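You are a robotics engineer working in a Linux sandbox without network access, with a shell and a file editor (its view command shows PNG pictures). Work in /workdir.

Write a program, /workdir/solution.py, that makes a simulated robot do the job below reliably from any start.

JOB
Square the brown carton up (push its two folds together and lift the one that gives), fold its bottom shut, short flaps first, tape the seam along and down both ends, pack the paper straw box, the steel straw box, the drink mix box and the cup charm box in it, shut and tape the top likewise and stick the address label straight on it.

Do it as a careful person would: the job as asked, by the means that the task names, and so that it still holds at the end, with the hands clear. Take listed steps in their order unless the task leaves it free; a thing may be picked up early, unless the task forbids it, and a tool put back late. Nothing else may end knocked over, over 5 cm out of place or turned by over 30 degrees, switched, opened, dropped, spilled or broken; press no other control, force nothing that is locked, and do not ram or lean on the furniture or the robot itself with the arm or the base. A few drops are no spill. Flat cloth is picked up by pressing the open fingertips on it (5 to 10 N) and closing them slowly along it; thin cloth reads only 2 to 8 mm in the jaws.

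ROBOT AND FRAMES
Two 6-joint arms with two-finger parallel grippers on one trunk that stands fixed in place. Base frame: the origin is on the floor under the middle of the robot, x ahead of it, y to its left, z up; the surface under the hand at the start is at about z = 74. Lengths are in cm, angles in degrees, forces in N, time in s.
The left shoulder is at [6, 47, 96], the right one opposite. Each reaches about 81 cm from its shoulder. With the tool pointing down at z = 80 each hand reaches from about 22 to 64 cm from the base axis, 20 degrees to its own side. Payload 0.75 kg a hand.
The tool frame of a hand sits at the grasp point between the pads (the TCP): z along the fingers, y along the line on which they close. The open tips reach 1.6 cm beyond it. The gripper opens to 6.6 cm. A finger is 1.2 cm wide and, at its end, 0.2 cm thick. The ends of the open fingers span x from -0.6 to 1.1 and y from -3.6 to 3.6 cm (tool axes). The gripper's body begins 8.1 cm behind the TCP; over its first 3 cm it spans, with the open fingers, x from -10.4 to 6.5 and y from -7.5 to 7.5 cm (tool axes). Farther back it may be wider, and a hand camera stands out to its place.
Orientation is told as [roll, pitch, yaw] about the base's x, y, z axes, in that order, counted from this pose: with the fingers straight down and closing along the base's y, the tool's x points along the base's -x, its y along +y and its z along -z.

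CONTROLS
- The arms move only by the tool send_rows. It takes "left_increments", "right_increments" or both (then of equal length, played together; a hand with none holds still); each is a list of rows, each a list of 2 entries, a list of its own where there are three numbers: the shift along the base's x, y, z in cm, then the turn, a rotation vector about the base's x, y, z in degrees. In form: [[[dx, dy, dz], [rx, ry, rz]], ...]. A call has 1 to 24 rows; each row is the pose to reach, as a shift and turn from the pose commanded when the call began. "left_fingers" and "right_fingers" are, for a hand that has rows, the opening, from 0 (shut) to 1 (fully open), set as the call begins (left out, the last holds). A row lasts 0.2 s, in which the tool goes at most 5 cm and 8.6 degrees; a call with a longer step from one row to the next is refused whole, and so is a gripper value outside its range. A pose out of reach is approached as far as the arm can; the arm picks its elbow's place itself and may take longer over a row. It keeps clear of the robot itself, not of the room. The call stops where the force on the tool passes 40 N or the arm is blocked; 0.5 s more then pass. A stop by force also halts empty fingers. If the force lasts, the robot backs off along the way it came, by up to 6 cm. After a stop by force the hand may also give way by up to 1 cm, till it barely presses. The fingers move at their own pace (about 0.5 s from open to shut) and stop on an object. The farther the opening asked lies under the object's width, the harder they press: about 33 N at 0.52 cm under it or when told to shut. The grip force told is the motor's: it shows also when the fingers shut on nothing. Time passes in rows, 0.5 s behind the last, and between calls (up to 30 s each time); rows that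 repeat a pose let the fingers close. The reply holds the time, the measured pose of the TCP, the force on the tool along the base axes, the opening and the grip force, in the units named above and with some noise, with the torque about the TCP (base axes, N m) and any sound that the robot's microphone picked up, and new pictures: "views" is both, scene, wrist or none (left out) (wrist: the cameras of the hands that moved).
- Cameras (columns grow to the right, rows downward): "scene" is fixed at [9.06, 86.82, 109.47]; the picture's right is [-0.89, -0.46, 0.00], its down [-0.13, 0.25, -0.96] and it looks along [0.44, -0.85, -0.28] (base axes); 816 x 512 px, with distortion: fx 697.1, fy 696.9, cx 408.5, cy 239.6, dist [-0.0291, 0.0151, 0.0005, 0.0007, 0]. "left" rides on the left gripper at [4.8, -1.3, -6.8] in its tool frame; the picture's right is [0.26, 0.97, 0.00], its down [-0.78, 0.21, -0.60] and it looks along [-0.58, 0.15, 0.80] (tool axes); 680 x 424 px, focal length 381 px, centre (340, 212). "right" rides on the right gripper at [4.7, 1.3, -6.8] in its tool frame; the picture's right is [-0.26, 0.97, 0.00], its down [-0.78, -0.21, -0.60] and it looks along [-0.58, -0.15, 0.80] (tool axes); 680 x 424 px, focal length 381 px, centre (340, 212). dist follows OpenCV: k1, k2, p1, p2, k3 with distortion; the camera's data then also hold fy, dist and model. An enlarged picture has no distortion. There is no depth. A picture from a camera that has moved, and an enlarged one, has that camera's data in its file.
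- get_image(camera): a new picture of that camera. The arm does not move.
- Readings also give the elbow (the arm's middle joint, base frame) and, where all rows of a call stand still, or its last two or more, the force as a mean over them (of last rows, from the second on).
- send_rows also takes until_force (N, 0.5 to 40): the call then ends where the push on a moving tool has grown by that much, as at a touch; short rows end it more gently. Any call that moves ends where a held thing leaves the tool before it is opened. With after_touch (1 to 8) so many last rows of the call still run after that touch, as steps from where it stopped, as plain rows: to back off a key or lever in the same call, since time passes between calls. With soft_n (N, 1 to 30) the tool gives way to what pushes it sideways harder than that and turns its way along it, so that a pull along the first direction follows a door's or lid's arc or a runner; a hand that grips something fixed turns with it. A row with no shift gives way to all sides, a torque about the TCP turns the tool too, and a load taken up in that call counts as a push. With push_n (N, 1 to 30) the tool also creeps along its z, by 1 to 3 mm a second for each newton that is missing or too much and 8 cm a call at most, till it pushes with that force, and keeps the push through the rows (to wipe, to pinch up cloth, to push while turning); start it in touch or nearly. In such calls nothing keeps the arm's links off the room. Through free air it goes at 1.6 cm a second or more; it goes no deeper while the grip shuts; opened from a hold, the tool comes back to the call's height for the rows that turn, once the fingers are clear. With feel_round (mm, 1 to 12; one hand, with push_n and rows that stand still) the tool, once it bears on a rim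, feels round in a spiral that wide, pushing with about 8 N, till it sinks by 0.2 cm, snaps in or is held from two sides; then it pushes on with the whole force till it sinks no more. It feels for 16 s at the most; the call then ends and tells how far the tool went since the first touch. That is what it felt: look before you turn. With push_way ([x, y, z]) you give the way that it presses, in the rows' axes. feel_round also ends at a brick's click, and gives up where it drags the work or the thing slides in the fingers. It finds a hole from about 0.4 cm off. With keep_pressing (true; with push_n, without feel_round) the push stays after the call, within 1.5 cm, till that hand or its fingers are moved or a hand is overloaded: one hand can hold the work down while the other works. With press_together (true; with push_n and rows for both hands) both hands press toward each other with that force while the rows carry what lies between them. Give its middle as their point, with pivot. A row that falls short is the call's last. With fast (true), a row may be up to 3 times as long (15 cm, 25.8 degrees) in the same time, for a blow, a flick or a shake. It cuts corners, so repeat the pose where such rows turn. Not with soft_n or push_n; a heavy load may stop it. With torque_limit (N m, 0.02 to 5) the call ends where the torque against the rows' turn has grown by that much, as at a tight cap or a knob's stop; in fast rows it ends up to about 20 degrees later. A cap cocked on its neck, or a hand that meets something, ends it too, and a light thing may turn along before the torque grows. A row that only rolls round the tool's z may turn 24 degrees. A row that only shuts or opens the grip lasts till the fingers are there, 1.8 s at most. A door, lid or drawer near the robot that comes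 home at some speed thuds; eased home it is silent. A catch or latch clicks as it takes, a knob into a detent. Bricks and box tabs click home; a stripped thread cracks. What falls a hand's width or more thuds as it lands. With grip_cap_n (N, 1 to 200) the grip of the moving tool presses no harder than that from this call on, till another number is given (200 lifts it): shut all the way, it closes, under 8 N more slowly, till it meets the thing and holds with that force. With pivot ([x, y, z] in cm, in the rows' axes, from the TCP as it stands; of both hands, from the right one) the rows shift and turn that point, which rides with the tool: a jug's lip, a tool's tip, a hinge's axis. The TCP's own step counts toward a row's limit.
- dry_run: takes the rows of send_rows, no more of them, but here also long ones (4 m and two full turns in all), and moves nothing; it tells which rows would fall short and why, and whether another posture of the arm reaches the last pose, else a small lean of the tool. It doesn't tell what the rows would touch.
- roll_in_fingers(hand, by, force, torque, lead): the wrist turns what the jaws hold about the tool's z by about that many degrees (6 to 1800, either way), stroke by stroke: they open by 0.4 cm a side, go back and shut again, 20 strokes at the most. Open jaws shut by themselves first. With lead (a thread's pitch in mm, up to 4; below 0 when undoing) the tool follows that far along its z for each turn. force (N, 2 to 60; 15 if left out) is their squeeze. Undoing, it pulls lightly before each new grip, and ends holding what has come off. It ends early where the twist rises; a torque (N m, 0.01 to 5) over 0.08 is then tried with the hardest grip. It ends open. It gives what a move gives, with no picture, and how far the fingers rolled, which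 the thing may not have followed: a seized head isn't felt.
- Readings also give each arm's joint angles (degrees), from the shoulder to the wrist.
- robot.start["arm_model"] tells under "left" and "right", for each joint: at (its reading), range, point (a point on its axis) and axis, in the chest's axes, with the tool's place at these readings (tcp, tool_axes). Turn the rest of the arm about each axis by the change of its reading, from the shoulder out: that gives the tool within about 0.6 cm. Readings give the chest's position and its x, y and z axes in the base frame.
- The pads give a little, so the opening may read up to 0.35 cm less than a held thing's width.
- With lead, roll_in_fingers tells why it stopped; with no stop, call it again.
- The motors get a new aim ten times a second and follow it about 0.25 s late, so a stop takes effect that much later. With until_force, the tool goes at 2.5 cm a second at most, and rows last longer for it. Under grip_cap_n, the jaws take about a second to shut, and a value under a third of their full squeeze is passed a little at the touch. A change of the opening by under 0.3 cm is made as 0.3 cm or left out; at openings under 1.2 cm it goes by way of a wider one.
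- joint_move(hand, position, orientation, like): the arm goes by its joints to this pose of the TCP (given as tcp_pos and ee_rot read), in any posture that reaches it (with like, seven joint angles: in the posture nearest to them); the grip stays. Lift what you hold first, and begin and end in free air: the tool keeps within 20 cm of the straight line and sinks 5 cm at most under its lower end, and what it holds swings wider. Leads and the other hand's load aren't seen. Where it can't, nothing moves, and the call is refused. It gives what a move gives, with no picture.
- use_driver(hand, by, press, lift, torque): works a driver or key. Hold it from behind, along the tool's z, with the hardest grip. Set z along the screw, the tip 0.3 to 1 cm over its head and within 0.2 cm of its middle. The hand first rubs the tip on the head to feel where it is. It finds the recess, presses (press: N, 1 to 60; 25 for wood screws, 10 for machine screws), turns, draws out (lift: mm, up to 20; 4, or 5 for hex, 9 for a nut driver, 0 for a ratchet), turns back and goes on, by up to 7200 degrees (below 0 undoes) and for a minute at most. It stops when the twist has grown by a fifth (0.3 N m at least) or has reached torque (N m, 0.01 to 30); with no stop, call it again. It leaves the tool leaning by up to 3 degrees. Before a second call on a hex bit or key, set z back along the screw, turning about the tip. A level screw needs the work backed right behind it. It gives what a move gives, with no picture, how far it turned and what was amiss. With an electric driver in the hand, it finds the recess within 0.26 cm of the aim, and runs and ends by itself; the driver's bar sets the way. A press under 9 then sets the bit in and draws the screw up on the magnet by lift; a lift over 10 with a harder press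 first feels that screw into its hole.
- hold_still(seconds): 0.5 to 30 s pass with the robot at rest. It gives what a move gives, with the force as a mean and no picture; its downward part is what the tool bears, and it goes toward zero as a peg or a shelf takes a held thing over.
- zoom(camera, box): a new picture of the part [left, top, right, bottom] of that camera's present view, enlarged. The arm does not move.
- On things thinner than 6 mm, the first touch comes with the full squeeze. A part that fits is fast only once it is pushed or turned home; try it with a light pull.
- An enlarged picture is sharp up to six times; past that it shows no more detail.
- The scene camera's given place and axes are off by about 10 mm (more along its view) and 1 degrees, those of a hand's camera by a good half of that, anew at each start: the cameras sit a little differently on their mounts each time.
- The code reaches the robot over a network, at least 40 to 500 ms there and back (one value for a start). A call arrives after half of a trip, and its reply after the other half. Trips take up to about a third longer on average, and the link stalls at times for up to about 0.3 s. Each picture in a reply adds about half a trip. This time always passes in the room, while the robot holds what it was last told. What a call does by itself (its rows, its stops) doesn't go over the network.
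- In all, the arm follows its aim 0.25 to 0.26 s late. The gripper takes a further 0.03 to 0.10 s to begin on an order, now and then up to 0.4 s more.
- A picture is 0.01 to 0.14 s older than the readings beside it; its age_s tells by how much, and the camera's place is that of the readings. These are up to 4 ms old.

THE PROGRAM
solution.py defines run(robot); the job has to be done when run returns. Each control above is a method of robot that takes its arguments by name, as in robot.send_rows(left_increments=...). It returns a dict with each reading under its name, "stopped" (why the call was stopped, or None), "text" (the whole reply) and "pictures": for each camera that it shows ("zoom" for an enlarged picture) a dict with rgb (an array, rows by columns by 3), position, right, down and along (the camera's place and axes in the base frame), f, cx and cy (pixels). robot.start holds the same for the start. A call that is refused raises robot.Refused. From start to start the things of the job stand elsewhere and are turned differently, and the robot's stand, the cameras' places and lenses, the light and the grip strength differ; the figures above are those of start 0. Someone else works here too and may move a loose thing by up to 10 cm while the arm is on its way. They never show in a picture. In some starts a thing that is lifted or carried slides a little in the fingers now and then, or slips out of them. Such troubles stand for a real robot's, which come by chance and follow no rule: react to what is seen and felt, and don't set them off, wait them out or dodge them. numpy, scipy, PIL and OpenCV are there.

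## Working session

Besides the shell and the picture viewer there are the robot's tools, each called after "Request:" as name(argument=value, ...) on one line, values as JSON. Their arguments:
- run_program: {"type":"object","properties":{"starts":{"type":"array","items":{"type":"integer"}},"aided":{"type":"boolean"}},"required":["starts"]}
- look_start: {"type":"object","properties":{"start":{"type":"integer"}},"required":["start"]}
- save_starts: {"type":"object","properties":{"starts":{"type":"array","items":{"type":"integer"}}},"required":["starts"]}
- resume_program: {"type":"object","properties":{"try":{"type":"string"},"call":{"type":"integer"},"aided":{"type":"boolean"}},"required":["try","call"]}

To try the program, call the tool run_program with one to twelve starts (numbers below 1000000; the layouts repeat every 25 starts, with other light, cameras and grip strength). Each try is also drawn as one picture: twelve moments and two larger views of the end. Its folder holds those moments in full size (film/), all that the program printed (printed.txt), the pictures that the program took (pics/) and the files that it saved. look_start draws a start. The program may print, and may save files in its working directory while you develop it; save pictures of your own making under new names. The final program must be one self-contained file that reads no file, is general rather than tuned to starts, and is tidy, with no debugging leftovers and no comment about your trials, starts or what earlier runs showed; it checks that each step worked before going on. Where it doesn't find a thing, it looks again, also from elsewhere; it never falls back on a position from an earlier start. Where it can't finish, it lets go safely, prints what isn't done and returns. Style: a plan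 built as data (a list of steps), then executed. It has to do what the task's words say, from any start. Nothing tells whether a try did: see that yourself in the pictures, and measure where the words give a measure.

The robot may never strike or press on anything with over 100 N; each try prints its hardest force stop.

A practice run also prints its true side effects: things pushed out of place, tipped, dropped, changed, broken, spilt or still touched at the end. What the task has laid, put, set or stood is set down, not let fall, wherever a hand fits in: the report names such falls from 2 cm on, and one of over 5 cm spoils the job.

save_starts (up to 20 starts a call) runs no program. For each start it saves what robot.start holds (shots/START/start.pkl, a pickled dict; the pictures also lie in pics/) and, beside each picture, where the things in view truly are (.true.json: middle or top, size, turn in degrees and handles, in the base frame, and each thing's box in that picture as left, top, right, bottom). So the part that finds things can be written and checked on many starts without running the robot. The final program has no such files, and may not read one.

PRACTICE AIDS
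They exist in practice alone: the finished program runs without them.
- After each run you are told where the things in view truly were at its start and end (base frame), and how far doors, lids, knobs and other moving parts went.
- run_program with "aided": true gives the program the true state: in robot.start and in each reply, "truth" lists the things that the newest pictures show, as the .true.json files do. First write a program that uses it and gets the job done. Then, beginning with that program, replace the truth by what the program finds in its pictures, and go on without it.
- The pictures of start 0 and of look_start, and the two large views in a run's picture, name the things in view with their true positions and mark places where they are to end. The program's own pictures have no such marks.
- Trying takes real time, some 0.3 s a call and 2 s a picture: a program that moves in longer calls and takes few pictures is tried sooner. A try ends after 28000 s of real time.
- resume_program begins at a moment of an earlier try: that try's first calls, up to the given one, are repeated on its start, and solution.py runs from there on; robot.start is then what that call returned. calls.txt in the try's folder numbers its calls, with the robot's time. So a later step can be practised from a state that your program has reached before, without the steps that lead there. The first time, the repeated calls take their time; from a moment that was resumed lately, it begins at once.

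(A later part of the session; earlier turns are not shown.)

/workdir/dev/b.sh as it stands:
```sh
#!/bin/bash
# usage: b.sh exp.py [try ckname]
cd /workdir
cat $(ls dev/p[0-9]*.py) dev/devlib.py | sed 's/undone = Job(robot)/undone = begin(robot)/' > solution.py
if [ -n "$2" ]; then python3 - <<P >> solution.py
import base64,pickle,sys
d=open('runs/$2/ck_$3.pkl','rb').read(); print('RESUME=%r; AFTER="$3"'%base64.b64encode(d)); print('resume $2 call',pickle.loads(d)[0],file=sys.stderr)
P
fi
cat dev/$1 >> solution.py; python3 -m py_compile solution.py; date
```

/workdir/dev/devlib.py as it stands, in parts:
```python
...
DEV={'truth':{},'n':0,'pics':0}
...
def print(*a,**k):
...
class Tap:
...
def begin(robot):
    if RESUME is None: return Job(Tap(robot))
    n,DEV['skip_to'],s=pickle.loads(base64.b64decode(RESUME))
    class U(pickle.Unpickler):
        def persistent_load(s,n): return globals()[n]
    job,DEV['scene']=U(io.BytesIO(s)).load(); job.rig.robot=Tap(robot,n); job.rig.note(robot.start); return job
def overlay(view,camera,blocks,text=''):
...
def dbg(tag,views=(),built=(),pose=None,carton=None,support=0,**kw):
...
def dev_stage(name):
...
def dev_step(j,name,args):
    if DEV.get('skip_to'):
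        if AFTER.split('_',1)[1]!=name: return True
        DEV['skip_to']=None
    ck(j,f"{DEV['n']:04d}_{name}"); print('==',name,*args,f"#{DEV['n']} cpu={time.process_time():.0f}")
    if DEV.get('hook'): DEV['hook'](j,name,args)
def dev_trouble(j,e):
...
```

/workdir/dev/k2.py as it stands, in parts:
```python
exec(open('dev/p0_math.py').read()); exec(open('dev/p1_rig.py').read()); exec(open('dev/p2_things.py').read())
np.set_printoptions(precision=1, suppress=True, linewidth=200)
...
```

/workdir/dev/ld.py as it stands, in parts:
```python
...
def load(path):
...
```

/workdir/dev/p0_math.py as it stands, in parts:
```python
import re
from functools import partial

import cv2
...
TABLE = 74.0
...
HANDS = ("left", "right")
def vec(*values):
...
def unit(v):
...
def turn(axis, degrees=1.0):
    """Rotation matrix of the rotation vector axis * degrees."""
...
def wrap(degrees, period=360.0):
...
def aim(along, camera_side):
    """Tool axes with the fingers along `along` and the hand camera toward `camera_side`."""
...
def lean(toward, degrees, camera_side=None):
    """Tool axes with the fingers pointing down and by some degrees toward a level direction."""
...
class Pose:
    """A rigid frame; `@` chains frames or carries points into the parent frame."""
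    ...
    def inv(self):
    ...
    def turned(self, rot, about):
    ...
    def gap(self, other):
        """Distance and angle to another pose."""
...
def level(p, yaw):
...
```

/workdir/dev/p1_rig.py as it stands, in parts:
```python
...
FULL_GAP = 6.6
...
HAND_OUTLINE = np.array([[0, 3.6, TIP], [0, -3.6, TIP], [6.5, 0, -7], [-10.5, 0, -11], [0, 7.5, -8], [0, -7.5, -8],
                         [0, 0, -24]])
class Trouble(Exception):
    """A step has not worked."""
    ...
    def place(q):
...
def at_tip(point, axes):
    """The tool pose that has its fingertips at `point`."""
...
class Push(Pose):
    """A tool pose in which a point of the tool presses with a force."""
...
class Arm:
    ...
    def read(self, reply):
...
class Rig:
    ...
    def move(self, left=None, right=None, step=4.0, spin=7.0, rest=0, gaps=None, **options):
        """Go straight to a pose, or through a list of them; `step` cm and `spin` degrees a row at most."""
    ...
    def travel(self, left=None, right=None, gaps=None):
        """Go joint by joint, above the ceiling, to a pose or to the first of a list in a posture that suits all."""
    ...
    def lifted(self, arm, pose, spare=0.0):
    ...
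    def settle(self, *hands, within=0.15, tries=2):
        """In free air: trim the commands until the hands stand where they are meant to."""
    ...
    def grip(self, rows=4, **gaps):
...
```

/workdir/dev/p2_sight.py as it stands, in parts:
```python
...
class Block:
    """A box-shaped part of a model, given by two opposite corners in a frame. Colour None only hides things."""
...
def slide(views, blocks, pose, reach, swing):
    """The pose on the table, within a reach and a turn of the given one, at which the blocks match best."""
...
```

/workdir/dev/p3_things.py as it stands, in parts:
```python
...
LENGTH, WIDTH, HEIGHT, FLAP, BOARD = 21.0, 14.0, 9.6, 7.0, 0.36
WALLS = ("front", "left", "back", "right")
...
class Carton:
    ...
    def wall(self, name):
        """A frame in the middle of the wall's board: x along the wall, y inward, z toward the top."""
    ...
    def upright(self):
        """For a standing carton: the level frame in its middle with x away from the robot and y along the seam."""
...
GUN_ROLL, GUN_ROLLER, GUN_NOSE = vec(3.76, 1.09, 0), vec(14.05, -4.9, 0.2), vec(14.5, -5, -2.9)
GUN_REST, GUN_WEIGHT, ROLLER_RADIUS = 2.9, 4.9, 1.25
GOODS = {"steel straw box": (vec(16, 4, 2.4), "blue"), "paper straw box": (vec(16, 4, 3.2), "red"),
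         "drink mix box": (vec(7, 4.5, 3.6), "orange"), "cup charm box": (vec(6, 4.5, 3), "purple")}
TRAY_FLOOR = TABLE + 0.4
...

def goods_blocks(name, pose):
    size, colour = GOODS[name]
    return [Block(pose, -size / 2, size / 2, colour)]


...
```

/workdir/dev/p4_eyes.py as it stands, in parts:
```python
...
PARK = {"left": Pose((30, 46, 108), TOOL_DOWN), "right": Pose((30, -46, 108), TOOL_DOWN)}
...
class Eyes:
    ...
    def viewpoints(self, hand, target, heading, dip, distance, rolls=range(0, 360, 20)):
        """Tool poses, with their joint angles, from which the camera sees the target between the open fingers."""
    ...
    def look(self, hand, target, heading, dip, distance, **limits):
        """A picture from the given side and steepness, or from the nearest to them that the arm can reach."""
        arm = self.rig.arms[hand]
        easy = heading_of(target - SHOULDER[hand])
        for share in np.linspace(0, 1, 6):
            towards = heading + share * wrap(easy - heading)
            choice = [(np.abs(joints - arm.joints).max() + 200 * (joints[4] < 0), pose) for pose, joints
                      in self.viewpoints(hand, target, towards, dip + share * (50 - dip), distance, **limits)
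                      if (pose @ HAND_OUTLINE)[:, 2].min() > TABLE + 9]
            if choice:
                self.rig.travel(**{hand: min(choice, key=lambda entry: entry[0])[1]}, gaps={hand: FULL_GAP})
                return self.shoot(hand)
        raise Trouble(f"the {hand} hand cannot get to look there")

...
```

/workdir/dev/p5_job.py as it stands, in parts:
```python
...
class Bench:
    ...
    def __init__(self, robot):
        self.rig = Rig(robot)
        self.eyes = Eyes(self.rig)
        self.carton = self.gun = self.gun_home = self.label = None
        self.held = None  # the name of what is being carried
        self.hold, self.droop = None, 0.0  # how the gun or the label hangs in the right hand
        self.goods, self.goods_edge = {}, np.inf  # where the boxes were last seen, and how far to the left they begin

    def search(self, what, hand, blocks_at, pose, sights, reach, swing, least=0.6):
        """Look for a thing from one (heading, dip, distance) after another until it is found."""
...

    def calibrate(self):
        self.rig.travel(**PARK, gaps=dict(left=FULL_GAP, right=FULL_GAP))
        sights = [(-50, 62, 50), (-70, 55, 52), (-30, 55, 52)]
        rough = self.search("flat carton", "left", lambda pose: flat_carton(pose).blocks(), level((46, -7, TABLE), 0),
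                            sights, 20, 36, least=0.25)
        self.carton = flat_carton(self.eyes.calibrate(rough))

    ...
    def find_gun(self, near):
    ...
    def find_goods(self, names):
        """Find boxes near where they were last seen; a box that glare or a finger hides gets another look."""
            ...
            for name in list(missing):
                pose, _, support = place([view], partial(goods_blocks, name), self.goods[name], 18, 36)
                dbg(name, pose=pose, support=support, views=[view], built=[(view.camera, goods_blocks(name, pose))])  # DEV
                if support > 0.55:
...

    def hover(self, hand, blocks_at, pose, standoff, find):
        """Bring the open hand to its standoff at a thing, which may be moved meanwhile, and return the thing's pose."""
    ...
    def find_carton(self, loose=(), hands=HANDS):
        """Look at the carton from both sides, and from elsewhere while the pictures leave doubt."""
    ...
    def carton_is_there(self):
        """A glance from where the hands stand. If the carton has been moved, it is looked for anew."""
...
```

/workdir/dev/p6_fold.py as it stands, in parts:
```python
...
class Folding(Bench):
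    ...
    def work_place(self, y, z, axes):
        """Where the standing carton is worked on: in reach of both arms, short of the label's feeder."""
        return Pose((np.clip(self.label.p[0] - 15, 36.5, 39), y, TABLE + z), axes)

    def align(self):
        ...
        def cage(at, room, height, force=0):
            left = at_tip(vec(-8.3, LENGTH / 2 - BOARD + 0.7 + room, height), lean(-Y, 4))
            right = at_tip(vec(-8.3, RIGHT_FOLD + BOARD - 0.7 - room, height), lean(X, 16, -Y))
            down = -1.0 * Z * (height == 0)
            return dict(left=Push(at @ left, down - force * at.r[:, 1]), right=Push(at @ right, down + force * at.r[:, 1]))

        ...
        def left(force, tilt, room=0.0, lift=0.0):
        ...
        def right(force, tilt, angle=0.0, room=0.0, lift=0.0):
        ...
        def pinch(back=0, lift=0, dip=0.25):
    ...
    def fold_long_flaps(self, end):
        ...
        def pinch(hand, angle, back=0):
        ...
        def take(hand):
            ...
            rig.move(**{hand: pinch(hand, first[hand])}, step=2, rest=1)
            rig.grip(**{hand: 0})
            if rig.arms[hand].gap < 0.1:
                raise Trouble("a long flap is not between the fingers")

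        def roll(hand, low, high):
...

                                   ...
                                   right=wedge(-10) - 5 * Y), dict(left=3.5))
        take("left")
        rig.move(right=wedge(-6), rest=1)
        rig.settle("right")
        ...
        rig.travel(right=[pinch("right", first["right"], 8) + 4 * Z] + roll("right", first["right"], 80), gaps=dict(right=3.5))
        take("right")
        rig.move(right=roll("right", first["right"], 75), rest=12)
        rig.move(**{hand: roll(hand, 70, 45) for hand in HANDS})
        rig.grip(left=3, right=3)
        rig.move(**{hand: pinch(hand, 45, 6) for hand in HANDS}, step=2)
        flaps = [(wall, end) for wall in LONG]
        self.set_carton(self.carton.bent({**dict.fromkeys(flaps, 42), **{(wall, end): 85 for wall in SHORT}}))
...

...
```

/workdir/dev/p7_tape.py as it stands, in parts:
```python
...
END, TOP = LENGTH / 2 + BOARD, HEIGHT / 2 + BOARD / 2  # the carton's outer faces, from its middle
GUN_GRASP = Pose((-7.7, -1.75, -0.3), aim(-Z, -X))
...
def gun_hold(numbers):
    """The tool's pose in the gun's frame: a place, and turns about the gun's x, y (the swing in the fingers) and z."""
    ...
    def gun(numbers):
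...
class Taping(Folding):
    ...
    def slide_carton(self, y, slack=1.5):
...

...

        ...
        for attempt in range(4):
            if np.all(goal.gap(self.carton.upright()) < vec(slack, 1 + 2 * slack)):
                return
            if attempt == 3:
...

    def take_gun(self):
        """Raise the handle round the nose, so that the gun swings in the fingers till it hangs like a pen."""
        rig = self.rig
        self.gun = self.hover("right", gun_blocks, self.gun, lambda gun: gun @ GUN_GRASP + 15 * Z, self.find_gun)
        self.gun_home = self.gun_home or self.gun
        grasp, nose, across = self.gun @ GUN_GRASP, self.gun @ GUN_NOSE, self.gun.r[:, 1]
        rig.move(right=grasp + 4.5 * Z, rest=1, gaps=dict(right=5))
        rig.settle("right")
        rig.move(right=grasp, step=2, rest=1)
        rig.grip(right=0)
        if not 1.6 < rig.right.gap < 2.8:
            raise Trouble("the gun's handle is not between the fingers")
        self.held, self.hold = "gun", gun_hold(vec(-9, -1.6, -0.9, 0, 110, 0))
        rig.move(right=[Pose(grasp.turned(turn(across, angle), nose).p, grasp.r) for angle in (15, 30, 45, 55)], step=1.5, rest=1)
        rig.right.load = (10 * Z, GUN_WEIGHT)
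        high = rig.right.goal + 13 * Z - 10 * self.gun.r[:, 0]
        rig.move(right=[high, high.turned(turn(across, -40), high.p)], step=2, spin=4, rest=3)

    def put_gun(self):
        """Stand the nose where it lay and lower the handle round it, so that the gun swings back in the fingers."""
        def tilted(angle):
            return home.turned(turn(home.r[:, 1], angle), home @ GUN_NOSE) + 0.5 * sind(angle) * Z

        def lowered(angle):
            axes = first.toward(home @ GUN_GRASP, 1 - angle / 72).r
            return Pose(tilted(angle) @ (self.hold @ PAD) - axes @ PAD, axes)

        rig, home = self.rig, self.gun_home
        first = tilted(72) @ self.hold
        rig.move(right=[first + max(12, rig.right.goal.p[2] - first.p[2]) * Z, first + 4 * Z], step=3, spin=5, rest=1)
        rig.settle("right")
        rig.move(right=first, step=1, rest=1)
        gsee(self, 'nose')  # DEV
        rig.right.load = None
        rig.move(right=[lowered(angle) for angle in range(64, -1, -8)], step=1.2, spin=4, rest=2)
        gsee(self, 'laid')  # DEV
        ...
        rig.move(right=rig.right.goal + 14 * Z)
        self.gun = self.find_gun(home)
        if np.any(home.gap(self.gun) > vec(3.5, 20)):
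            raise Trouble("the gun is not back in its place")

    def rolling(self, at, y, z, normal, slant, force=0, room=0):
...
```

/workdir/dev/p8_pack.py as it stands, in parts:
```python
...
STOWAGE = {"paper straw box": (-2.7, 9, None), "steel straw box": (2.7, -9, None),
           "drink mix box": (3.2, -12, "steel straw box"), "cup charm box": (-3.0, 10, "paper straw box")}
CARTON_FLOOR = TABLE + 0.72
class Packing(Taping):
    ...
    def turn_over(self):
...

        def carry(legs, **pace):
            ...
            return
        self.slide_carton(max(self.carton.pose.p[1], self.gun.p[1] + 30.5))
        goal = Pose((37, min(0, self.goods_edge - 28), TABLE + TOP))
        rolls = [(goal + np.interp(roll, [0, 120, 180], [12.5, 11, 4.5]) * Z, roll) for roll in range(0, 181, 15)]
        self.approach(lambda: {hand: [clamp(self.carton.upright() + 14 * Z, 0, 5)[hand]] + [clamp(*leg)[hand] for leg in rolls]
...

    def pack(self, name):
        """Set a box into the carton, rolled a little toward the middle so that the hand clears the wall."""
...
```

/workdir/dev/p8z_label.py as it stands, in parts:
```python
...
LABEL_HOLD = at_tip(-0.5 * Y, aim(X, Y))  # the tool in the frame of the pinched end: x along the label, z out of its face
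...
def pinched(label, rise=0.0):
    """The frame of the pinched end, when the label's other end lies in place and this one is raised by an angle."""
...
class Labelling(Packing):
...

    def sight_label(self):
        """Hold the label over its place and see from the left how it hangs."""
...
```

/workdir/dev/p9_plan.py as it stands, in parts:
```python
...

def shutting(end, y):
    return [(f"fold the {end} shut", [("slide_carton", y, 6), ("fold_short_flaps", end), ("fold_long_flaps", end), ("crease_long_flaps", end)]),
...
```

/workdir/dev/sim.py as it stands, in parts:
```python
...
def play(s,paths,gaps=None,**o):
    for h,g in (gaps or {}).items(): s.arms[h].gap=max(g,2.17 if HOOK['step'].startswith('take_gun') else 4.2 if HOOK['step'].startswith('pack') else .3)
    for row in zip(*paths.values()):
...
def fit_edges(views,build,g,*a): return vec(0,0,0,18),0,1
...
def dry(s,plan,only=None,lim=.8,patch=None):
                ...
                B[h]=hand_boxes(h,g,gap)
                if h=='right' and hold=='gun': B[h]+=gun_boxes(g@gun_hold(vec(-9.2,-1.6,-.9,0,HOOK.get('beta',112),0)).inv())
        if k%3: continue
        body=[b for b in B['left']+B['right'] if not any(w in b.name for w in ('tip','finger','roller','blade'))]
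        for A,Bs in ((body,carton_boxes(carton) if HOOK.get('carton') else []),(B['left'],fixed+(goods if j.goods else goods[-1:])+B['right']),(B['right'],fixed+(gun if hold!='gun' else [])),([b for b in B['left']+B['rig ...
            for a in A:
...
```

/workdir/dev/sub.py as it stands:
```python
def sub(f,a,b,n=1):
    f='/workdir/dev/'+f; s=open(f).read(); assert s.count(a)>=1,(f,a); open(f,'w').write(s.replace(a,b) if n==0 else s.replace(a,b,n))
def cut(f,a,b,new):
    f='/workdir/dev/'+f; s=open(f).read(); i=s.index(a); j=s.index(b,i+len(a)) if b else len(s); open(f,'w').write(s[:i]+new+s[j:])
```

View /workdir/m.png

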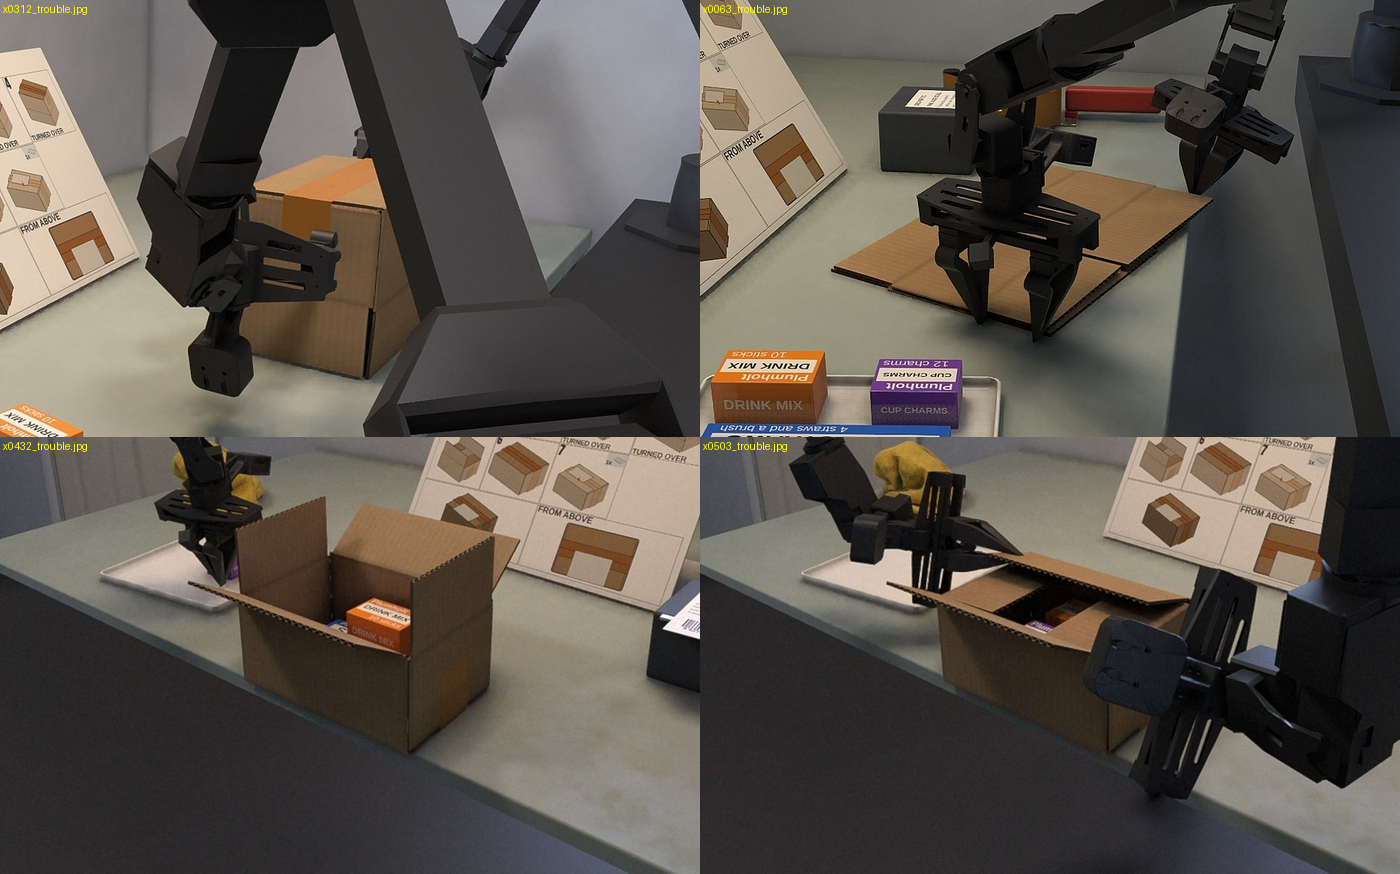

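```bash
cd /workdir && awk '$1>=419 && $1<=434 || $1>=494 && $1<=506' runs/104_start102/trace.txt | cut -c1-190; sed -n '/== pack cup/,/TROUBLE/p' runs/104_start102/log.txt | cut -c1-200 | head -12; sed -n '/== fold_long_flaps top #477/,/== slide/p' runs/104_start102/log.txt | cut -c1-260; grep "^cup" runs/104_start102/log.txt
```

```text
419 send pack:1597 <module>:74 | [39.7  0.6 81. ] F[-2  4  1] g5.16 | [ 22.5 -19.2 111.2] F[0 0 0] g6.56
420 send pack:1598 <module>:74 | [35.7  1.8 96.7] F[-1  2 -6] g5.16 | [ 22.5 -19.2 111.2] F[0 1 0] g6.56
421 send travel:371 look:820 | [ 39.4   4.3 103.1] F[-1  3 -1] g6.59 | [ 22.5 -19.2 111.2] F[0 0 0] g6.56
423 send travel:371 look:820 | [ 39.4   4.3 103.1] F[-1  3  0] g6.59 | [ 22.5 -19.2 111.2] F[-1  0  0] g6.56
425 send travel:371 hover:943 | [37.5 25.7 95. ] F[ 9 -6  1] g6.59 | [ 22.5 -19.2 111.2] F[1 0 0] g6.56
426 send travel:371 hover:943 | [35.8 28.8 90.6] F[ 2 -1  4] g6.59 | [ 22.5 -19.2 111.2] F[0 1 0] g6.56
428 send pack:1582 <module>:74 | [42.8 29.8 81.2] F[-7  4  2] g6.59 | [ 22.5 -19.2 111.2] F[ 0 -1  0] g6.56
429 send settle:398 pack:1583 | [42.9 29.5 80.9] F[-7  6  2] g6.59 | [ 22.5 -19.2 111.2] F[0 0 1] g6.56
430 send pack:1584 <module>:74 | [42.9 29.3 77.2] F[3 0 3] g6.59 | [ 22.5 -19.2 111.2] F[0 0 0] g6.56
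431 send pack:1585 <module>:74 | [42.8 29.4 77. ] F[1 1 2] g0.0 | [ 22.5 -19.2 111.2] F[0 0 0] g6.56
433 send withdraw:1762 <module>:74 | [42.6 29.4 77. ] F[-4  1  2] g1.51 | [ 22.5 -19.2 111.2] F[0 0 0] g6.56
434 send withdraw:1764 <module>:74 | [41.8 29.2 94.4] F[-2  1 -6] g1.51 | [ 22.5 -19.2 111.2] F[0 0 0] g6.56
494 send fold_long_flaps:1218 <module>:74 | [38.7 10.3 84.6] F[3 0 4] g0.24 | [33.8 -4.6 95.7] F[ 7 13  0] g6.59
495 send flip_wrist:378 travel:364 | [38.7 10.3 84.6] F[3 0 4] g0.24 | [33.7 -4.7 97.8] F[-1 -1 -6] g6.59
496 join flip_wrist:383 travel:364 | [38.7 10.3 84.6] F[2 0 4] g0.24 | [ 23.5 -17.  101.5] F[ 5  8 -2] g6.59
497 send travel:371 fold_long_flaps:1219 | [38.7 10.3 84.6] F[ 2 -1  4] g0.24 | [ 23.6 -17.3  91.6] F[-2 -1  6] g3.51
498 send take:1195 fold_long_flaps:1220 | [38.6 10.3 84.6] F[1 0 4] g0.24 | [ 24.3 -14.3  88. ] F[-2 -4  7] g3.51
499 send settle:398 take:1196 | [38.6 10.3 84.6] F[2 0 3] g0.24 | [ 24.3 -14.3  88. ] F[-2 -4  6] g3.51
500 send settle:398 take:1196 | [38.6 10.3 84.6] F[1 0 4] g0.24 | [ 24.3 -14.2  88. ] F[-2 -3  7] g3.51
501 send take:1197 fold_long_flaps:1220 | [38.6 10.3 84.6] F[2 0 4] g0.24 | [ 24.3 -14.2  88. ] F[-2 -4  7] g3.51
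502 send take:1198 fold_long_flaps:1220 | [38.6 10.3 84.6] F[1 0 2] g0.24 | [ 24.4 -14.2  88. ] F[-2 -4  2] g0.0
504 send withdraw:1762 <module>:74 | [38.8 10.3 85.1] F[-2  2  5] g1.7 | [ 24.3 -14.1  88. ] F[-1 -4  2] g0.0
505 send withdraw:1764 <module>:74 | [38.  15.2 97.2] F[-1  0 -7] g1.86 | [ 24.3 -14.1  88. ] F[-1 -3  2] g0.0 heard: thud
506 send withdraw:1762 <module>:74 | [38.  15.2 97.2] F[-1  0 -7] g1.86 | [ 24.2 -14.   88. ] F[-3 -2  6] g1.51
== pack cup charm box #422 cpu=41
hover #427 sup=0.89 p=[43.1 29.5 75.9] yaw=6.3
  the cup charm box is not between the fingers
TROUBLE #431 the cup charm box is not between the fingers
== pack cup charm box #439 cpu=47
hover #443 sup=0.85 p=[48.4 34.  75.9] yaw=6.1
cup charm box #445 sup=0.64 p=[48.5 34.1 75.9] yaw=6.1  err=[-0. -0.  0.] -0.9
hover #447 sup=0.89 p=[48.5 34.  75.9] yaw=6.1
glance #453 sup=0.56 p=[36.5  0.5 79. ] yaw=90 ez=1.00 o=87 b=90,90,91,90 t=-50,3,-57,3 ERR=[-0.1 -0.  -0. ][-0.  0. -0.] o-1 
  gap 4.37 [-0.1  0.1  0.2]
cup charm box #461 sup=0.66 p=[33.2  0.4 79.4] yaw=-90.5  err=[-0.1 -0.   0. ] 0.5
fold the top shut
== fold_long_flaps top #477 cpu=51
glance #482 sup=0.41 p=[36.8  0.7 79. ] yaw=89 ez=1.00 o=86 b=90,90,91,90 t=-50,74,-57,78 ERR=[ 0. -0. -0.][ 0. -0. -1.] o-2 
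   >> #498 right hand out of reach, approached as far as the arm can: row 2 (row 2: the arm would meet the robot's body; short by 1.3 cm and 0.0 degrees)
   >> #499 right hand out of reach, approached as far as the arm can: row 1 (row 1: the arm would meet the robot's body; short by 2.2 cm and 1.0 degrees)
   >> #500 right hand out of reach, approached as far as the arm can: row 1 (row 1: the arm would meet the robot's body; short by 2.0 cm and 1.0 degrees)
   >> #501 right hand out of reach, approached as far as the arm can: row 1 (row 1: the arm would meet the robot's body; short by 3.0 cm and 1.0 degrees)
   >> #502 right hand out of reach, approached as far as the arm can: row 1 (row 1: the arm would meet the robot's body; short by 2.6 cm and 0.0 degrees)
  a long flap is not between the fingers
TROUBLE #502 a long flap is not between the fingers
  true p=[36.4  0.7 79. ] yaw=90 ez=1.00 o=88 b=90,90,91,90 t=74,89,-60,88
   >> #505 heard: thud
carton #513 sup=0.66 p=[37.4  9.5 79. ] yaw=102 ez=1.00 o=88 b=90,90,91,90 t=26,83,-56,77 ERR=[ 0.  -0.1 -0. ][-0.  0. -0.] o1 lt-5
== slide_carton -2 6 #513 cpu=62
cup charm box #51 sup=0.74 p=[43.2 29.4 75.9] yaw=6.4  err=[ 0.1 -0.2  0. ] -0.6
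cup charm box #445 sup=0.64 p=[48.5 34.1 75.9] yaw=6.1  err=[-0. -0.  0.] -0.9
cup charm box #461 sup=0.66 p=[33.2  0.4 79.4] yaw=-90.5  err=[-0.1 -0.   0. ] 0.5
```

```bash
cd /workdir && python3 - <<'E'
exec(open('/workdir/dev/sub.py').read())
# look fallback
sub('p4_eyes.py','''        for share in np.linspace(0, 1, 6):
            towards = heading + share * wrap(easy - heading)
            choice = [(np.abs(joints - arm.joints).max() + 200 * (joints[4] < 0), pose) for pose, joints
                      in self.viewpoints(hand, target, towards, dip + share * (50 - dip), distance, **limits)
                      if (pose @ HAND_OUTLINE)[:, 2].min() > TABLE + 9]
''','''        sights = [(heading + share * wrap(easy - heading), dip + share * (50 - dip), distance) for share in np.linspace(0, 1, 6)]
        sights += [(towards, steep, distance * share) for share in (1, 0.8, 1.25) for steep in (62, 78, 38) for towards in (heading, easy)]
        for sight in sights:
            choice = [(np.abs(joints - arm.joints).max() + 200 * (joints[4] < 0), pose) for pose, joints
                      in self.viewpoints(hand, target, *sight, **limits) if (pose @ HAND_OUTLINE)[:, 2].min() > TABLE + 9]
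''')
# work place, align, long flaps
sub('p6_fold.py','''        return Pose((np.clip(self.label.p[0] - 15, 36.5, 39), y, TABLE + z), axes)''',
'''        x = np.clip(self.label.p[0] - 15, 36.5, 39) if y < -10 else np.clip(self.label.p[0] - 13, 38.5, 39.5)
        return Pose((x, y, TABLE + z), axes)''')
sub('p6_fold.py','''RIGHT_FOLD + BOARD - 0.7 - room, height), lean(X, 16, -Y))''','''RIGHT_FOLD + BOARD - 0.7 - room, height + 0.15), lean(X, 16, -Y))''')
sub('p6_fold.py','''right=Push(at @ right, down + force * at.r[:, 1]))''','''right=Push(at @ right, force * at.r[:, 1]))''')
sub('p6_fold.py','''            rig.grip(**{hand: 0})
            if rig.arms[hand].gap < 0.1:
                raise Trouble("a long flap is not between the fingers")
''','''            rig.grip(**{hand: 0})
            return rig.arms[hand].gap > 0.1
''')
sub('p6_fold.py','''        take("left")
''','''        if not take("left"):
            raise Trouble("a long flap is not between the fingers")
''')
sub('p6_fold.py','''        take("right")
        rig.move(right=roll("right", first["right"], 75), rest=12)
        rig.move(**{hand: roll(hand, 70, 45) for hand in HANDS})
        rig.grip(left=3, right=3)
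        rig.move(**{hand: pinch(hand, 45, 6) for hand in HANDS}, step=2)
''','''        holding = HANDS if take("right") else ["left"]
        if "right" in holding:
            rig.move(right=roll("right", first["right"], 75), rest=12)
        rig.move(**{hand: roll(hand, 70, 45) for hand in holding})
        rig.grip(left=3, right=3)
        rig.move(**{hand: arm.goal @ Pose(-6 * Z) for hand, arm in rig.arms.items()}, step=2)
''')
sub('p7_tape.py','''            if np.all(goal.gap(self.carton.upright()) < vec(slack, 1 + 2 * slack)):
''','''            off = goal.inv() @ self.carton.upright()
            if abs(off.p[0]) < max(1.3, slack / 2) and abs(off.p[1]) < slack and abs(off.yaw) < 1 + 2 * slack:
''')
sub('p8_pack.py','self.gun.p[1] + 30.5','self.gun.p[1] + 36')
E
python3 - <<'E'
import json,glob
for s in range(25):
    t={}
    for f in glob.glob(f'/workdir/shots/{s}/**/*.true.json',recursive=True):
        d=json.load(open(f)); d=d if isinstance(d,list) else d.get('things',d)
        for o in d: t[o['name']]=o
    if t: print(s,[round(v) for v in t['address label']['centre'][:2]],round(min(t[k]['centre'][1] for k in t if k.endswith('box'))),end=' | ')
E
```

```text
0 [59, -27] 30 | 1 [59, -27] 30 | 2 [58, -27] 30 | 3 [59, -37] 21 | 4 [59, -37] 21 | 5 [54, -22] 36 | 6 [54, -22] 35 | 7 [58, -37] 21 | 8 [60, -32] 24 | 9 [51, -36] 21 | 10 [54, -32] 24 | 11 [52, -37] 20 | 12 [56, -42] 15 | 13 [53, -37] 22 | 14 [54, -27] 30 | 15 [59, -36] 20 | 16 [52, -26] 30 | 17 [53, -38] 21 | 18 [53, -26] 29 | 19 [52, -37] 19 | 20 [54, -32] 26 | 21 [55, -32] 24 | 22 [54, -27] 30 | 23 [54, -32] 25 | 24 [52, -32] 25 | 
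```

```bash
cd /workdir && NC=1 timeout 500 python3 dev/s2.py 112 "['taped','turn_over','splay_flaps']+[('pack',n) for n in STOWAGE]+['empty',('slide_carton',-2,2.5),('fold_short_flaps','top'),('fold_long_flaps','top')]" 16 6 9 2>&1 | cut -c1-330 & 
NC=1 timeout 500 python3 dev/s2.py 112 "[('stand',-5,(0,0,0,0)),('fold_short_flaps','bottom'),('fold_long_flaps','bottom'),('slide_carton',-18)]" 16 6 9 18 2>&1 | cut -c1-330; wait
```

```text
16 rows 423 flips ['fold_long_flaps_bottom:r', 'slide_carton_-18:r'] 
    park: r.reach:0.8@0
6 rows 428 flips ['fold_long_flaps_bottom:r', 'slide_carton_-18:r']
9 rows 430 flips ['fold_long_flaps_bottom:r', 'slide_carton_-18:r']
18 rows 425 flips ['fold_long_flaps_bottom:r', 'slide_carton_-18:r']
16 rows 1301 flips ['fold_long_flaps_top:l', 'fold_long_flaps_top:r'] 
    park: r.reach:0.8@0 
    turn_over: r.d405/label:0.6@169 r.rail/label:1.0@139 l.d405/table:1.0@139 r.d405/table:1.0@139 l.cam/table:1.1@205 r.cam/table:1.1@205 
    pack_paperstrawbox: l.tip/tray:0.8@32 
    pack_steelstrawbox: l.tip/tray:-0.0@47 l.finger/tray:0.9@47 
    pack_drinkmixbox: l.tip/tray:1.2@50 
    pack_cupcharmbox: l.tip/tray:0.6@44
6 rows 1268 flips ['fold_long_flaps_top:l', 'fold_long_flaps_top:r'] 
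    turn_over: l.d405/table:1.0@143 r.d405/table:1.0@143 l.cam/table:1.1@206 r.cam/table:1.1@206 
    pack_paperstrawbox: l.tip/tray:0.8@25 
    pack_steelstrawbox: l.tip/tray:-0.0@48 l.finger/tray:0.9@48 
    pack_drinkmixbox: l.tip/tray:1.2@49 
    pack_cupcharmbox: l.tip/tray:0.6@49
9 rows 1169 flips ['fold_long_flaps_top:l', 'fold_long_flaps_top:r'] 
    turn_over: r.d405/label:-0.0@65 r.d405/table:1.0@32 l.d405/table:1.0@32 l.cam/table:1.1@101 r.cam/table:1.1@101 
    splay_flaps: r.rail/label:1.0@23 
    pack_paperstrawbox: l.tip/tray:0.8@29 
    pack_steelstrawbox: l.tip/tray:-0.0@44 l.finger/tray:0.9@44 
    pack_drinkmixbox: l.tip/tray:1.2@35 
    pack_cupcharmbox: l.tip/tray:0.6@39
```

```bash
cd /workdir && python3 - <<'E'
exec(open('/workdir/dev/sub.py').read())
sub('p8_pack.py','np.interp(roll, [0, 120, 180], [12.5, 11, 4.5])','np.interp(roll, [60, 120, 180], [13.5, 11, 4.5])')
# finding fallen things
sub('p5_job.py','''    def calibrate(self):
''','''    def find_fallen(self, what, hand, blocks_at, lyings):
        """Find a thing that has slipped out: in any of the ways that it can lie, turned any way, and perhaps propped up."""
        def fit(lying):
            rough = lying + self.lost[what] * vec(1, 1, 0)
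            for reach, swing in ((20, 180), (3, 9)):
                rough = slide(views, blocks_at(rough), rough, reach, swing)

            def pose(numbers):
                return Pose(rough.p + numbers[:3], turn(numbers[3:]) @ rough.r)

            numbers, _, support = fit_edges(views, lambda numbers: [(view.camera, blocks_at(pose(numbers))) for view in views],
                                            np.zeros(6), vec(2, 2, 2, 10, 10, 8), reaches=(24, 18, 14, 10, 7, 5, 3, 3))
            return support, pose(numbers)

        views, target = [], vec(*self.lost[what][:2], TABLE + 2)
        for sights in ([(0, 72, 44), (-50, 58, 44), (50, 58, 44)], [(-90, 55, 40), (90, 55, 40)], [(0, 45, 50), (25, 80, 52)]):
            views += [self.eyes.look(hand, target, *sight) for sight in sights]
            support, found = max(map(fit, lyings), key=lambda entry: entry[0])
            dbg(what, pose=found, support=support, views=views, built=[(v.camera, blocks_at(found)) for v in views], up=found.r[:, 2])  # DEV
            if support > 0.45:
                del self.lost[what]
                return found
            target = (target + found.p) / 2
        raise Trouble(f"the {what} has slipped out and was not found")

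    def calibrate(self):
''')
sub('p5_job.py','''        self.hold, self.droop = None''','''        self.lost = {}  # for each thing that has slipped out, where that happened
        self.hold, self.droop = None''')
# the gun
cut('p7_tape.py','    def take_gun(','    def put_gun(','''    def take_gun(self):
        """Raise the handle round the nose, so that the gun swings in the fingers till it hangs like a pen."""
        def grasp_of(gun):
            face = np.sign(gun.r[2, 2])
            return Pose(gun @ (GUN_GRASP.p * vec(1, 1, face)), aim(-Z + gun.r[:, 1] * gun.r[2, 1], -face * gun.r[:, 0]))

        rig = self.rig
        if "tape gun" in self.lost:
            self.gun = self.find_fallen("tape gun", "right", gun_blocks, [Pose((0, 0, TABLE + GUN_REST), turn(X, over)) for over in (0, 180)])
        gun = self.gun = self.hover("right", gun_blocks, self.gun, lambda at: grasp_of(at) + 15 * Z, self.find_gun)
        self.gun_home = self.gun_home or gun
        face, across, propped = np.sign(gun.r[2, 2]), unit(np.cross(Z, gun.r[:, 0])), -np.degrees(np.arcsin(gun.r[2, 0]))
        grasp, nose = grasp_of(gun), gun @ (GUN_NOSE * vec(1, 1, face))
        rig.move(right=grasp + 4.5 * Z, rest=1, gaps=dict(right=5))
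        rig.settle("right")
        rig.move(right=grasp, step=2, rest=1)
        rig.grip(right=0)
        if not 1.6 < rig.right.gap < 2.8:
            raise Trouble("the gun's handle is not between the fingers")
        self.held, self.hold = "tape gun", gun_hold(vec(-9, -1.6, -0.9, 0, 110, 0))
        rig.move(right=[Pose(grasp.turned(turn(across, angle), nose).p, grasp.r) for angle in np.linspace(0, 55 - propped, 5)[1:]],
                 step=1.5, rest=1)
        rig.right.load = (10 * Z, GUN_WEIGHT)
        high = rig.right.goal + 13 * Z - 10 * np.cross(across, Z)
        rig.move(right=[high, high.turned(turn(across, -40 * (face > 0)), high.p)], step=2, spin=4, rest=3)
        if np.any(self.gun_home.gap(gun) > vec(12, 40)):
            rig.travel(right=Pose(self.gun_home @ vec(-8, 0, 33), lean(X, 40)))

    def fetch_gun(self):
        """Put the gun back if it has slipped out."""
        if "tape gun" in self.lost or np.any(self.gun_home.gap(self.gun) > vec(12, 20)):
            self.take_gun()
            self.put_gun()

''')
sub('p7_tape.py','''        self.gun = self.find_gun(home)
        if np.any(home.gap(self.gun) > vec(3.5, 20)):
            raise Trouble("the gun is not back in its place")
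''','''        self.lost["tape gun"] = home.p
        self.gun = self.find_gun(home)
        del self.lost["tape gun"]
        if np.any(home.gap(self.gun) > vec(3.5, 20)):
            raise Trouble("the gun is not back in its place")
''')
# packing
cut('p8_pack.py','    def pack(',None,'''    def stowed(self, name):
        """The pose in which a box is let go in the carton."""
        across, roll, under = STOWAGE[name]
        height = CARTON_FLOOR + (self.sizes[under][2] if under else 0) + self.sizes[name][2] / 2 + 0.2
        return self.carton.upright() @ Pose((across, 0, height - self.carton.pose.p[2]), turn(Y, roll) @ turn(Z, -90))

    def box_grasp(self, name):
        return at_tip((self.sizes[name][2] / 2 - 1.5) * Z, lean(X, 11))

    def take_box(self, name):
        def find(_):
            self.find_goods([name])
            return self.goods[name]

        rig, size = self.rig, GOODS[name][0]
        self.eyes.look("right", self.carton.pose.p, 55, 52, 48)
        if name in self.lost:
            lyings = [Pose((0, 0, TRAY_FLOOR + size[k] / 2), turn(X, 90 * (k == 1))) for k in (2, 1)]
            fallen = self.find_fallen(name, "left", partial(goods_blocks, name, size), lyings)
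            on_side = abs(fallen.r[2, 1]) > abs(fallen.r[2, 2])
            up, along = fallen.r[:, 1 if on_side else 2], fallen.r[:, 0] * np.sign(fallen.r[0, 0])
            self.goods[name], self.sizes[name] = Pose(fallen.p, aim(up * np.sign(up[2]), along)), size[[0, 2, 1]] if on_side else size
        size = self.sizes[name]
        box = self.goods[name] = self.hover("left", partial(goods_blocks, name, size), self.goods[name],
                                            lambda at: level(at.p, at.yaw) @ at_tip(vec(-7.5, 0, 13), lean(X, 0)), find)
        grasp = box @ self.box_grasp(name)
        rig.move(left=grasp + 3.5 * Z, rest=1, gaps=dict(left=size[1] + 1.9))
        rig.settle("left")
        rig.move(left=grasp, step=1.5, rest=1)
        rig.grip(rows=8, left=0, grip_cap_n=12)
        if abs(rig.left.gap - size[1]) > 0.6:
            self.lost[name] = box.p
            raise Trouble(f"the {name} is not between the fingers")
        self.held = name

    def stow_box(self, name):
        """Set the box into the carton, rolled a little toward the middle so that the hand clears the wall."""
        def stowed(height=0.0):
            return self.stowed(name) @ Pose(height * Z) @ self.box_grasp(name)

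        def above():
            return self.carton.upright() @ level((-1, 1, TOP + FLAP + 2 + size[2] / 2), -90) @ self.box_grasp(name)

        rig, size = self.rig, self.sizes[name]
        rig.move(left=[rig.left.goal + 5 * Z, Pose((*rig.left.goal.p[:2], above().p[2]), rig.left.goal.r), above()], step=3, rest=1)
        if not self.carton_is_there():
            rig.move(left=above(), step=3, rest=1)
        rig.move(left=[stowed(8), stowed(4)], step=2, rest=1)
        rig.settle("left")
        rig.move(left=stowed(), step=1, rest=1)
        print('  gap', rig.left.gap, (rig.left.pose.p - stowed().p).round(1))  # DEV
        self.held = None
        rig.grip(left=size[1] + 0.6, grip_cap_n=200)
        rig.move(left=[stowed(2), stowed(8), above()], step=2, rest=1)

    def return_box(self):
        """Set the box that the hand carries down where it was taken."""
        rig, grasp = self.rig, self.goods[self.held] @ self.box_grasp(self.held)
        rig.move(left=[Pose((*grasp.p[:2], rig.left.goal.p[2]), grasp.r), grasp + 3 * Z], step=3, rest=1)
        rig.move(left=grasp, step=1, rest=1)
        self.held = None
        rig.grip(left=rig.left.gap + 1.5, grip_cap_n=200)
        rig.move(left=rig.lifted(rig.left, grasp), step=2)

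    def check_packed(self, name):
        near, blocks_at = self.stowed(name), partial(goods_blocks, name, self.sizes[name])
        for sight, reach, swing in [((-90, 80, 32), 3, 8), ((-60, 68, 34), 7, 90), ((-120, 68, 34), 7, 90)]:
            view = self.eyes.look("left", near.p, *sight)
            found, _, support = place([view], blocks_at, level(near.p - 0.2 * Z, near.yaw), reach, swing)
            dbg(name, pose=found, support=support, views=[view], built=[(view.camera, blocks_at(found))])  # DEV
            if support > 0.3 and np.all(np.abs(self.carton.upright().inv() @ found.p)[:2] < vec(WIDTH, LENGTH) / 2 - 1):
                return
        raise Trouble(f"the {name} is not seen in the carton")
''')
sub('p3_things.py','''def goods_blocks(name, pose):
    size, colour = GOODS[name]
    return [Block(pose, -size / 2, size / 2, colour)]''','''def goods_blocks(name, size, pose):
    return [Block(pose, -size / 2, size / 2, GOODS[name][1])]''')
sub('p5_job.py','partial(goods_blocks, name), self.goods[name]','partial(goods_blocks, name, self.sizes[name]), self.goods[name]')
sub('p5_job.py','goods_blocks(name, pose))])','goods_blocks(name, self.sizes[name], pose))])')
sub('p5_job.py','''how far to the left they begin
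''','''how far to the left they begin
        self.sizes = {name: size for name, (size, _) in GOODS.items()}  # as they lie
''')
# the label
sub('p8z_label.py','''    def sight_label(self):''','''    def return_label(self):
        """Lay the label back on its feeder."""
        rig, grasp = self.rig, pinched(self.label) @ LABEL_HOLD
        rig.move(right=[grasp + 12 * Z, grasp + 0.5 * Z], step=1.5, spin=4, rest=1)
        self.held = None
        rig.grip(right=1.2)
        rig.move(right=[rig.right.goal + self.label.r @ vec(*way) for way in ((-4, 0, 0), (-8, 0, 10))], step=0.6)

    def sight_label(self):''')
cut('p9_plan.py','def shutting(',None,'''# A stage that goes wrong is begun anew, unless its proof shows it done; its steps pass over what they find done.
Stage = namedtuple("Stage", "name steps proof needed", defaults=(None, True))


def shutting(end, y, slack):
    folding = [("slide_carton", y, slack), ("fold_short_flaps", end), ("fold_long_flaps", end), ("crease_long_flaps", end)]
    taping = [("slide_carton", -18), ("take_gun",), ("tack_seam", end), ("tape_seam",), ("put_gun",)]
    return [Stage(f"fold the {end} shut", folding),
            Stage(f"tape the {end}", taping, proof=("check_tape",)),
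            Stage(f"have the gun back in its place after the {end}", [("fetch_gun",)], needed=False)]


PLAN = [
    Stage("find the things", [("calibrate",), ("survey",)]),
    Stage("square the carton up", [("align",), ("open_carton",), ("square_carton",)]),
    Stage("stand it bottom up", [("stand_carton",)]),
    *shutting("bottom", -5, 6),
    Stage("turn it over", [("turn_over",)]),
    Stage("spread its top flaps", [("splay_flaps",)]),
    *[Stage(f"pack the {name}", [("take_box", name), ("stow_box", name)], proof=("check_packed", name)) for name in STOWAGE],
    *shutting("top", -1, 2.6),
    Stage("stick the label on", [("take_label",), ("sight_label",), ("stick_label",)]),
    Stage("press the label down", [("press_label",), ("check_label",)]),
]
ATTEMPTS = 4


class Job(Labelling):
    """Carries the plan out."""

    def withdraw(self):
        """Let go of the card, back the hands out of the work and lay down the gun or a box that they carry."""
        rig = self.rig
        busy = "left" if self.held in GOODS else self.held and "right"
        if busy and self.held != "label" and rig.arms[busy].gap < 1:
            self.lost[self.held] = rig.arms[busy].pose @ (10 * Z * (busy == "right"))
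            self.held = busy = rig.right.load = None
        for hand, arm in rig.arms.items():
            pose = Pose(arm.goal.p, arm.goal.r)
            if hand != busy and (pose @ HAND_OUTLINE)[:, 2].min() < rig.ceiling:
                rig.move(**{hand: pose}, gaps={hand: min(arm.gap + 1.5, FULL_GAP)}, rest=2, grip_cap_n=200)
                pose = pose @ Pose(-5 * Z)
            rig.move(**{hand: [pose, rig.lifted(arm, pose, 4 * (hand == busy))]}, step=2)
        if self.held == "tape gun":
            rig.travel(left=PARK["left"])
            self.put_gun()
        elif self.held in GOODS:
            self.return_box()

    def review(self):
        """See how the carton is now."""
        if self.carton:
            standing = abs(self.carton.pose.r[2, 2]) > 0.9
            upper = "top" if self.carton.pose.r[2, 2] > 0 else "bottom"
            self.find_carton([(wall, upper) for wall in WALLS if standing], ["left"] if self.held else HANDS)

    def works(self, steps):
        try:
            for name, *arguments in steps:
                if dev_step(self, name, arguments): continue  # DEV
                getattr(self, name)(*arguments)
        except (Trouble, self.rig.robot.Refused) as trouble:
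            print(f"  {trouble}")
            dev_trouble(self, trouble)  # DEV
            return False
        return True

    def do_stage(self, stage):
        proof = [stage.proof] if stage.proof else []
        for attempt in range(ATTEMPTS):
            if attempt and not self.works([("withdraw",), ("review",)]):
                continue
            if attempt and proof and self.works(proof) or self.works(stage.steps + proof):
                return True
        return False

    def finish(self):
        """Let go of everything and take the hands clear."""
        for _ in range(2):
            self.works([("withdraw",)])
            if self.held == "label":
                self.works([("return_label",)])
            if not self.held and self.works([("park",)]):
                return

    def park(self):
        self.rig.travel(**PARK)


def run(robot):
    job, undone = Job(robot), [stage.name for stage in PLAN]
    for stage in PLAN:
        if dev_stage(stage.name): undone.remove(stage.name); continue  # DEV
        print(stage.name)
        if job.do_stage(stage):
            undone.remove(stage.name)
        elif stage.needed or not job.works([("withdraw",)]):
            break
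    job.finish()
    print("Not done: " + "; ".join(undone) + "." if undone else "The job is done.")
''')
sub('p0_math.py','import re\n','import re\nfrom collections import namedtuple\n')
sub('devlib.py',"job.rig.robot=Tap(robot,n);","job.rig.robot=Tap(robot,n); vars(job).setdefault('lost',{}); vars(job).setdefault('sizes',{k:v[0] for k,v in GOODS.items()}); job.held={'gun':'tape gun'}.get(job.held,job.held);")
sub('devlib.py',"if AFTER.split('_',1)[1]!=name: return True","if AFTER.split('_',1)[1].replace('pack','take_box').replace('check_take_boxed','check_packed')!=name: return True")
sub('sim.py',"hold=='gun'","hold=='tape gun'",0); sub('sim.py',"hold!='gun'","hold!='tape gun'",0); sub('sim.py',"startswith('pack')","startswith(('take_box','stow'))")
E
grep -n '"gun"' dev/p*.py; cat > dev/e2.py <<'E'
DEV['quiet']=0.; DEV['gsee']=1; DEV['stop_at']='turn it'
def hook(j,name,args):
    if name=='put_gun' and not DEV.get('dropped'):
        DEV['dropped']=1; DEV['gsee']=0
        j.rig.move(right=j.rig.right.goal+vec(8,0,-6)); j.rig.grip(right=5); j.rig.grip(right=0)
        raise Trouble('dropped on purpose')
DEV['hook']=hook
E
dev/b.sh e2.py 104_start114 0254_tape_seam
```

```text
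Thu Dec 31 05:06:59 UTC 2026resume 104_start114 call 254
```

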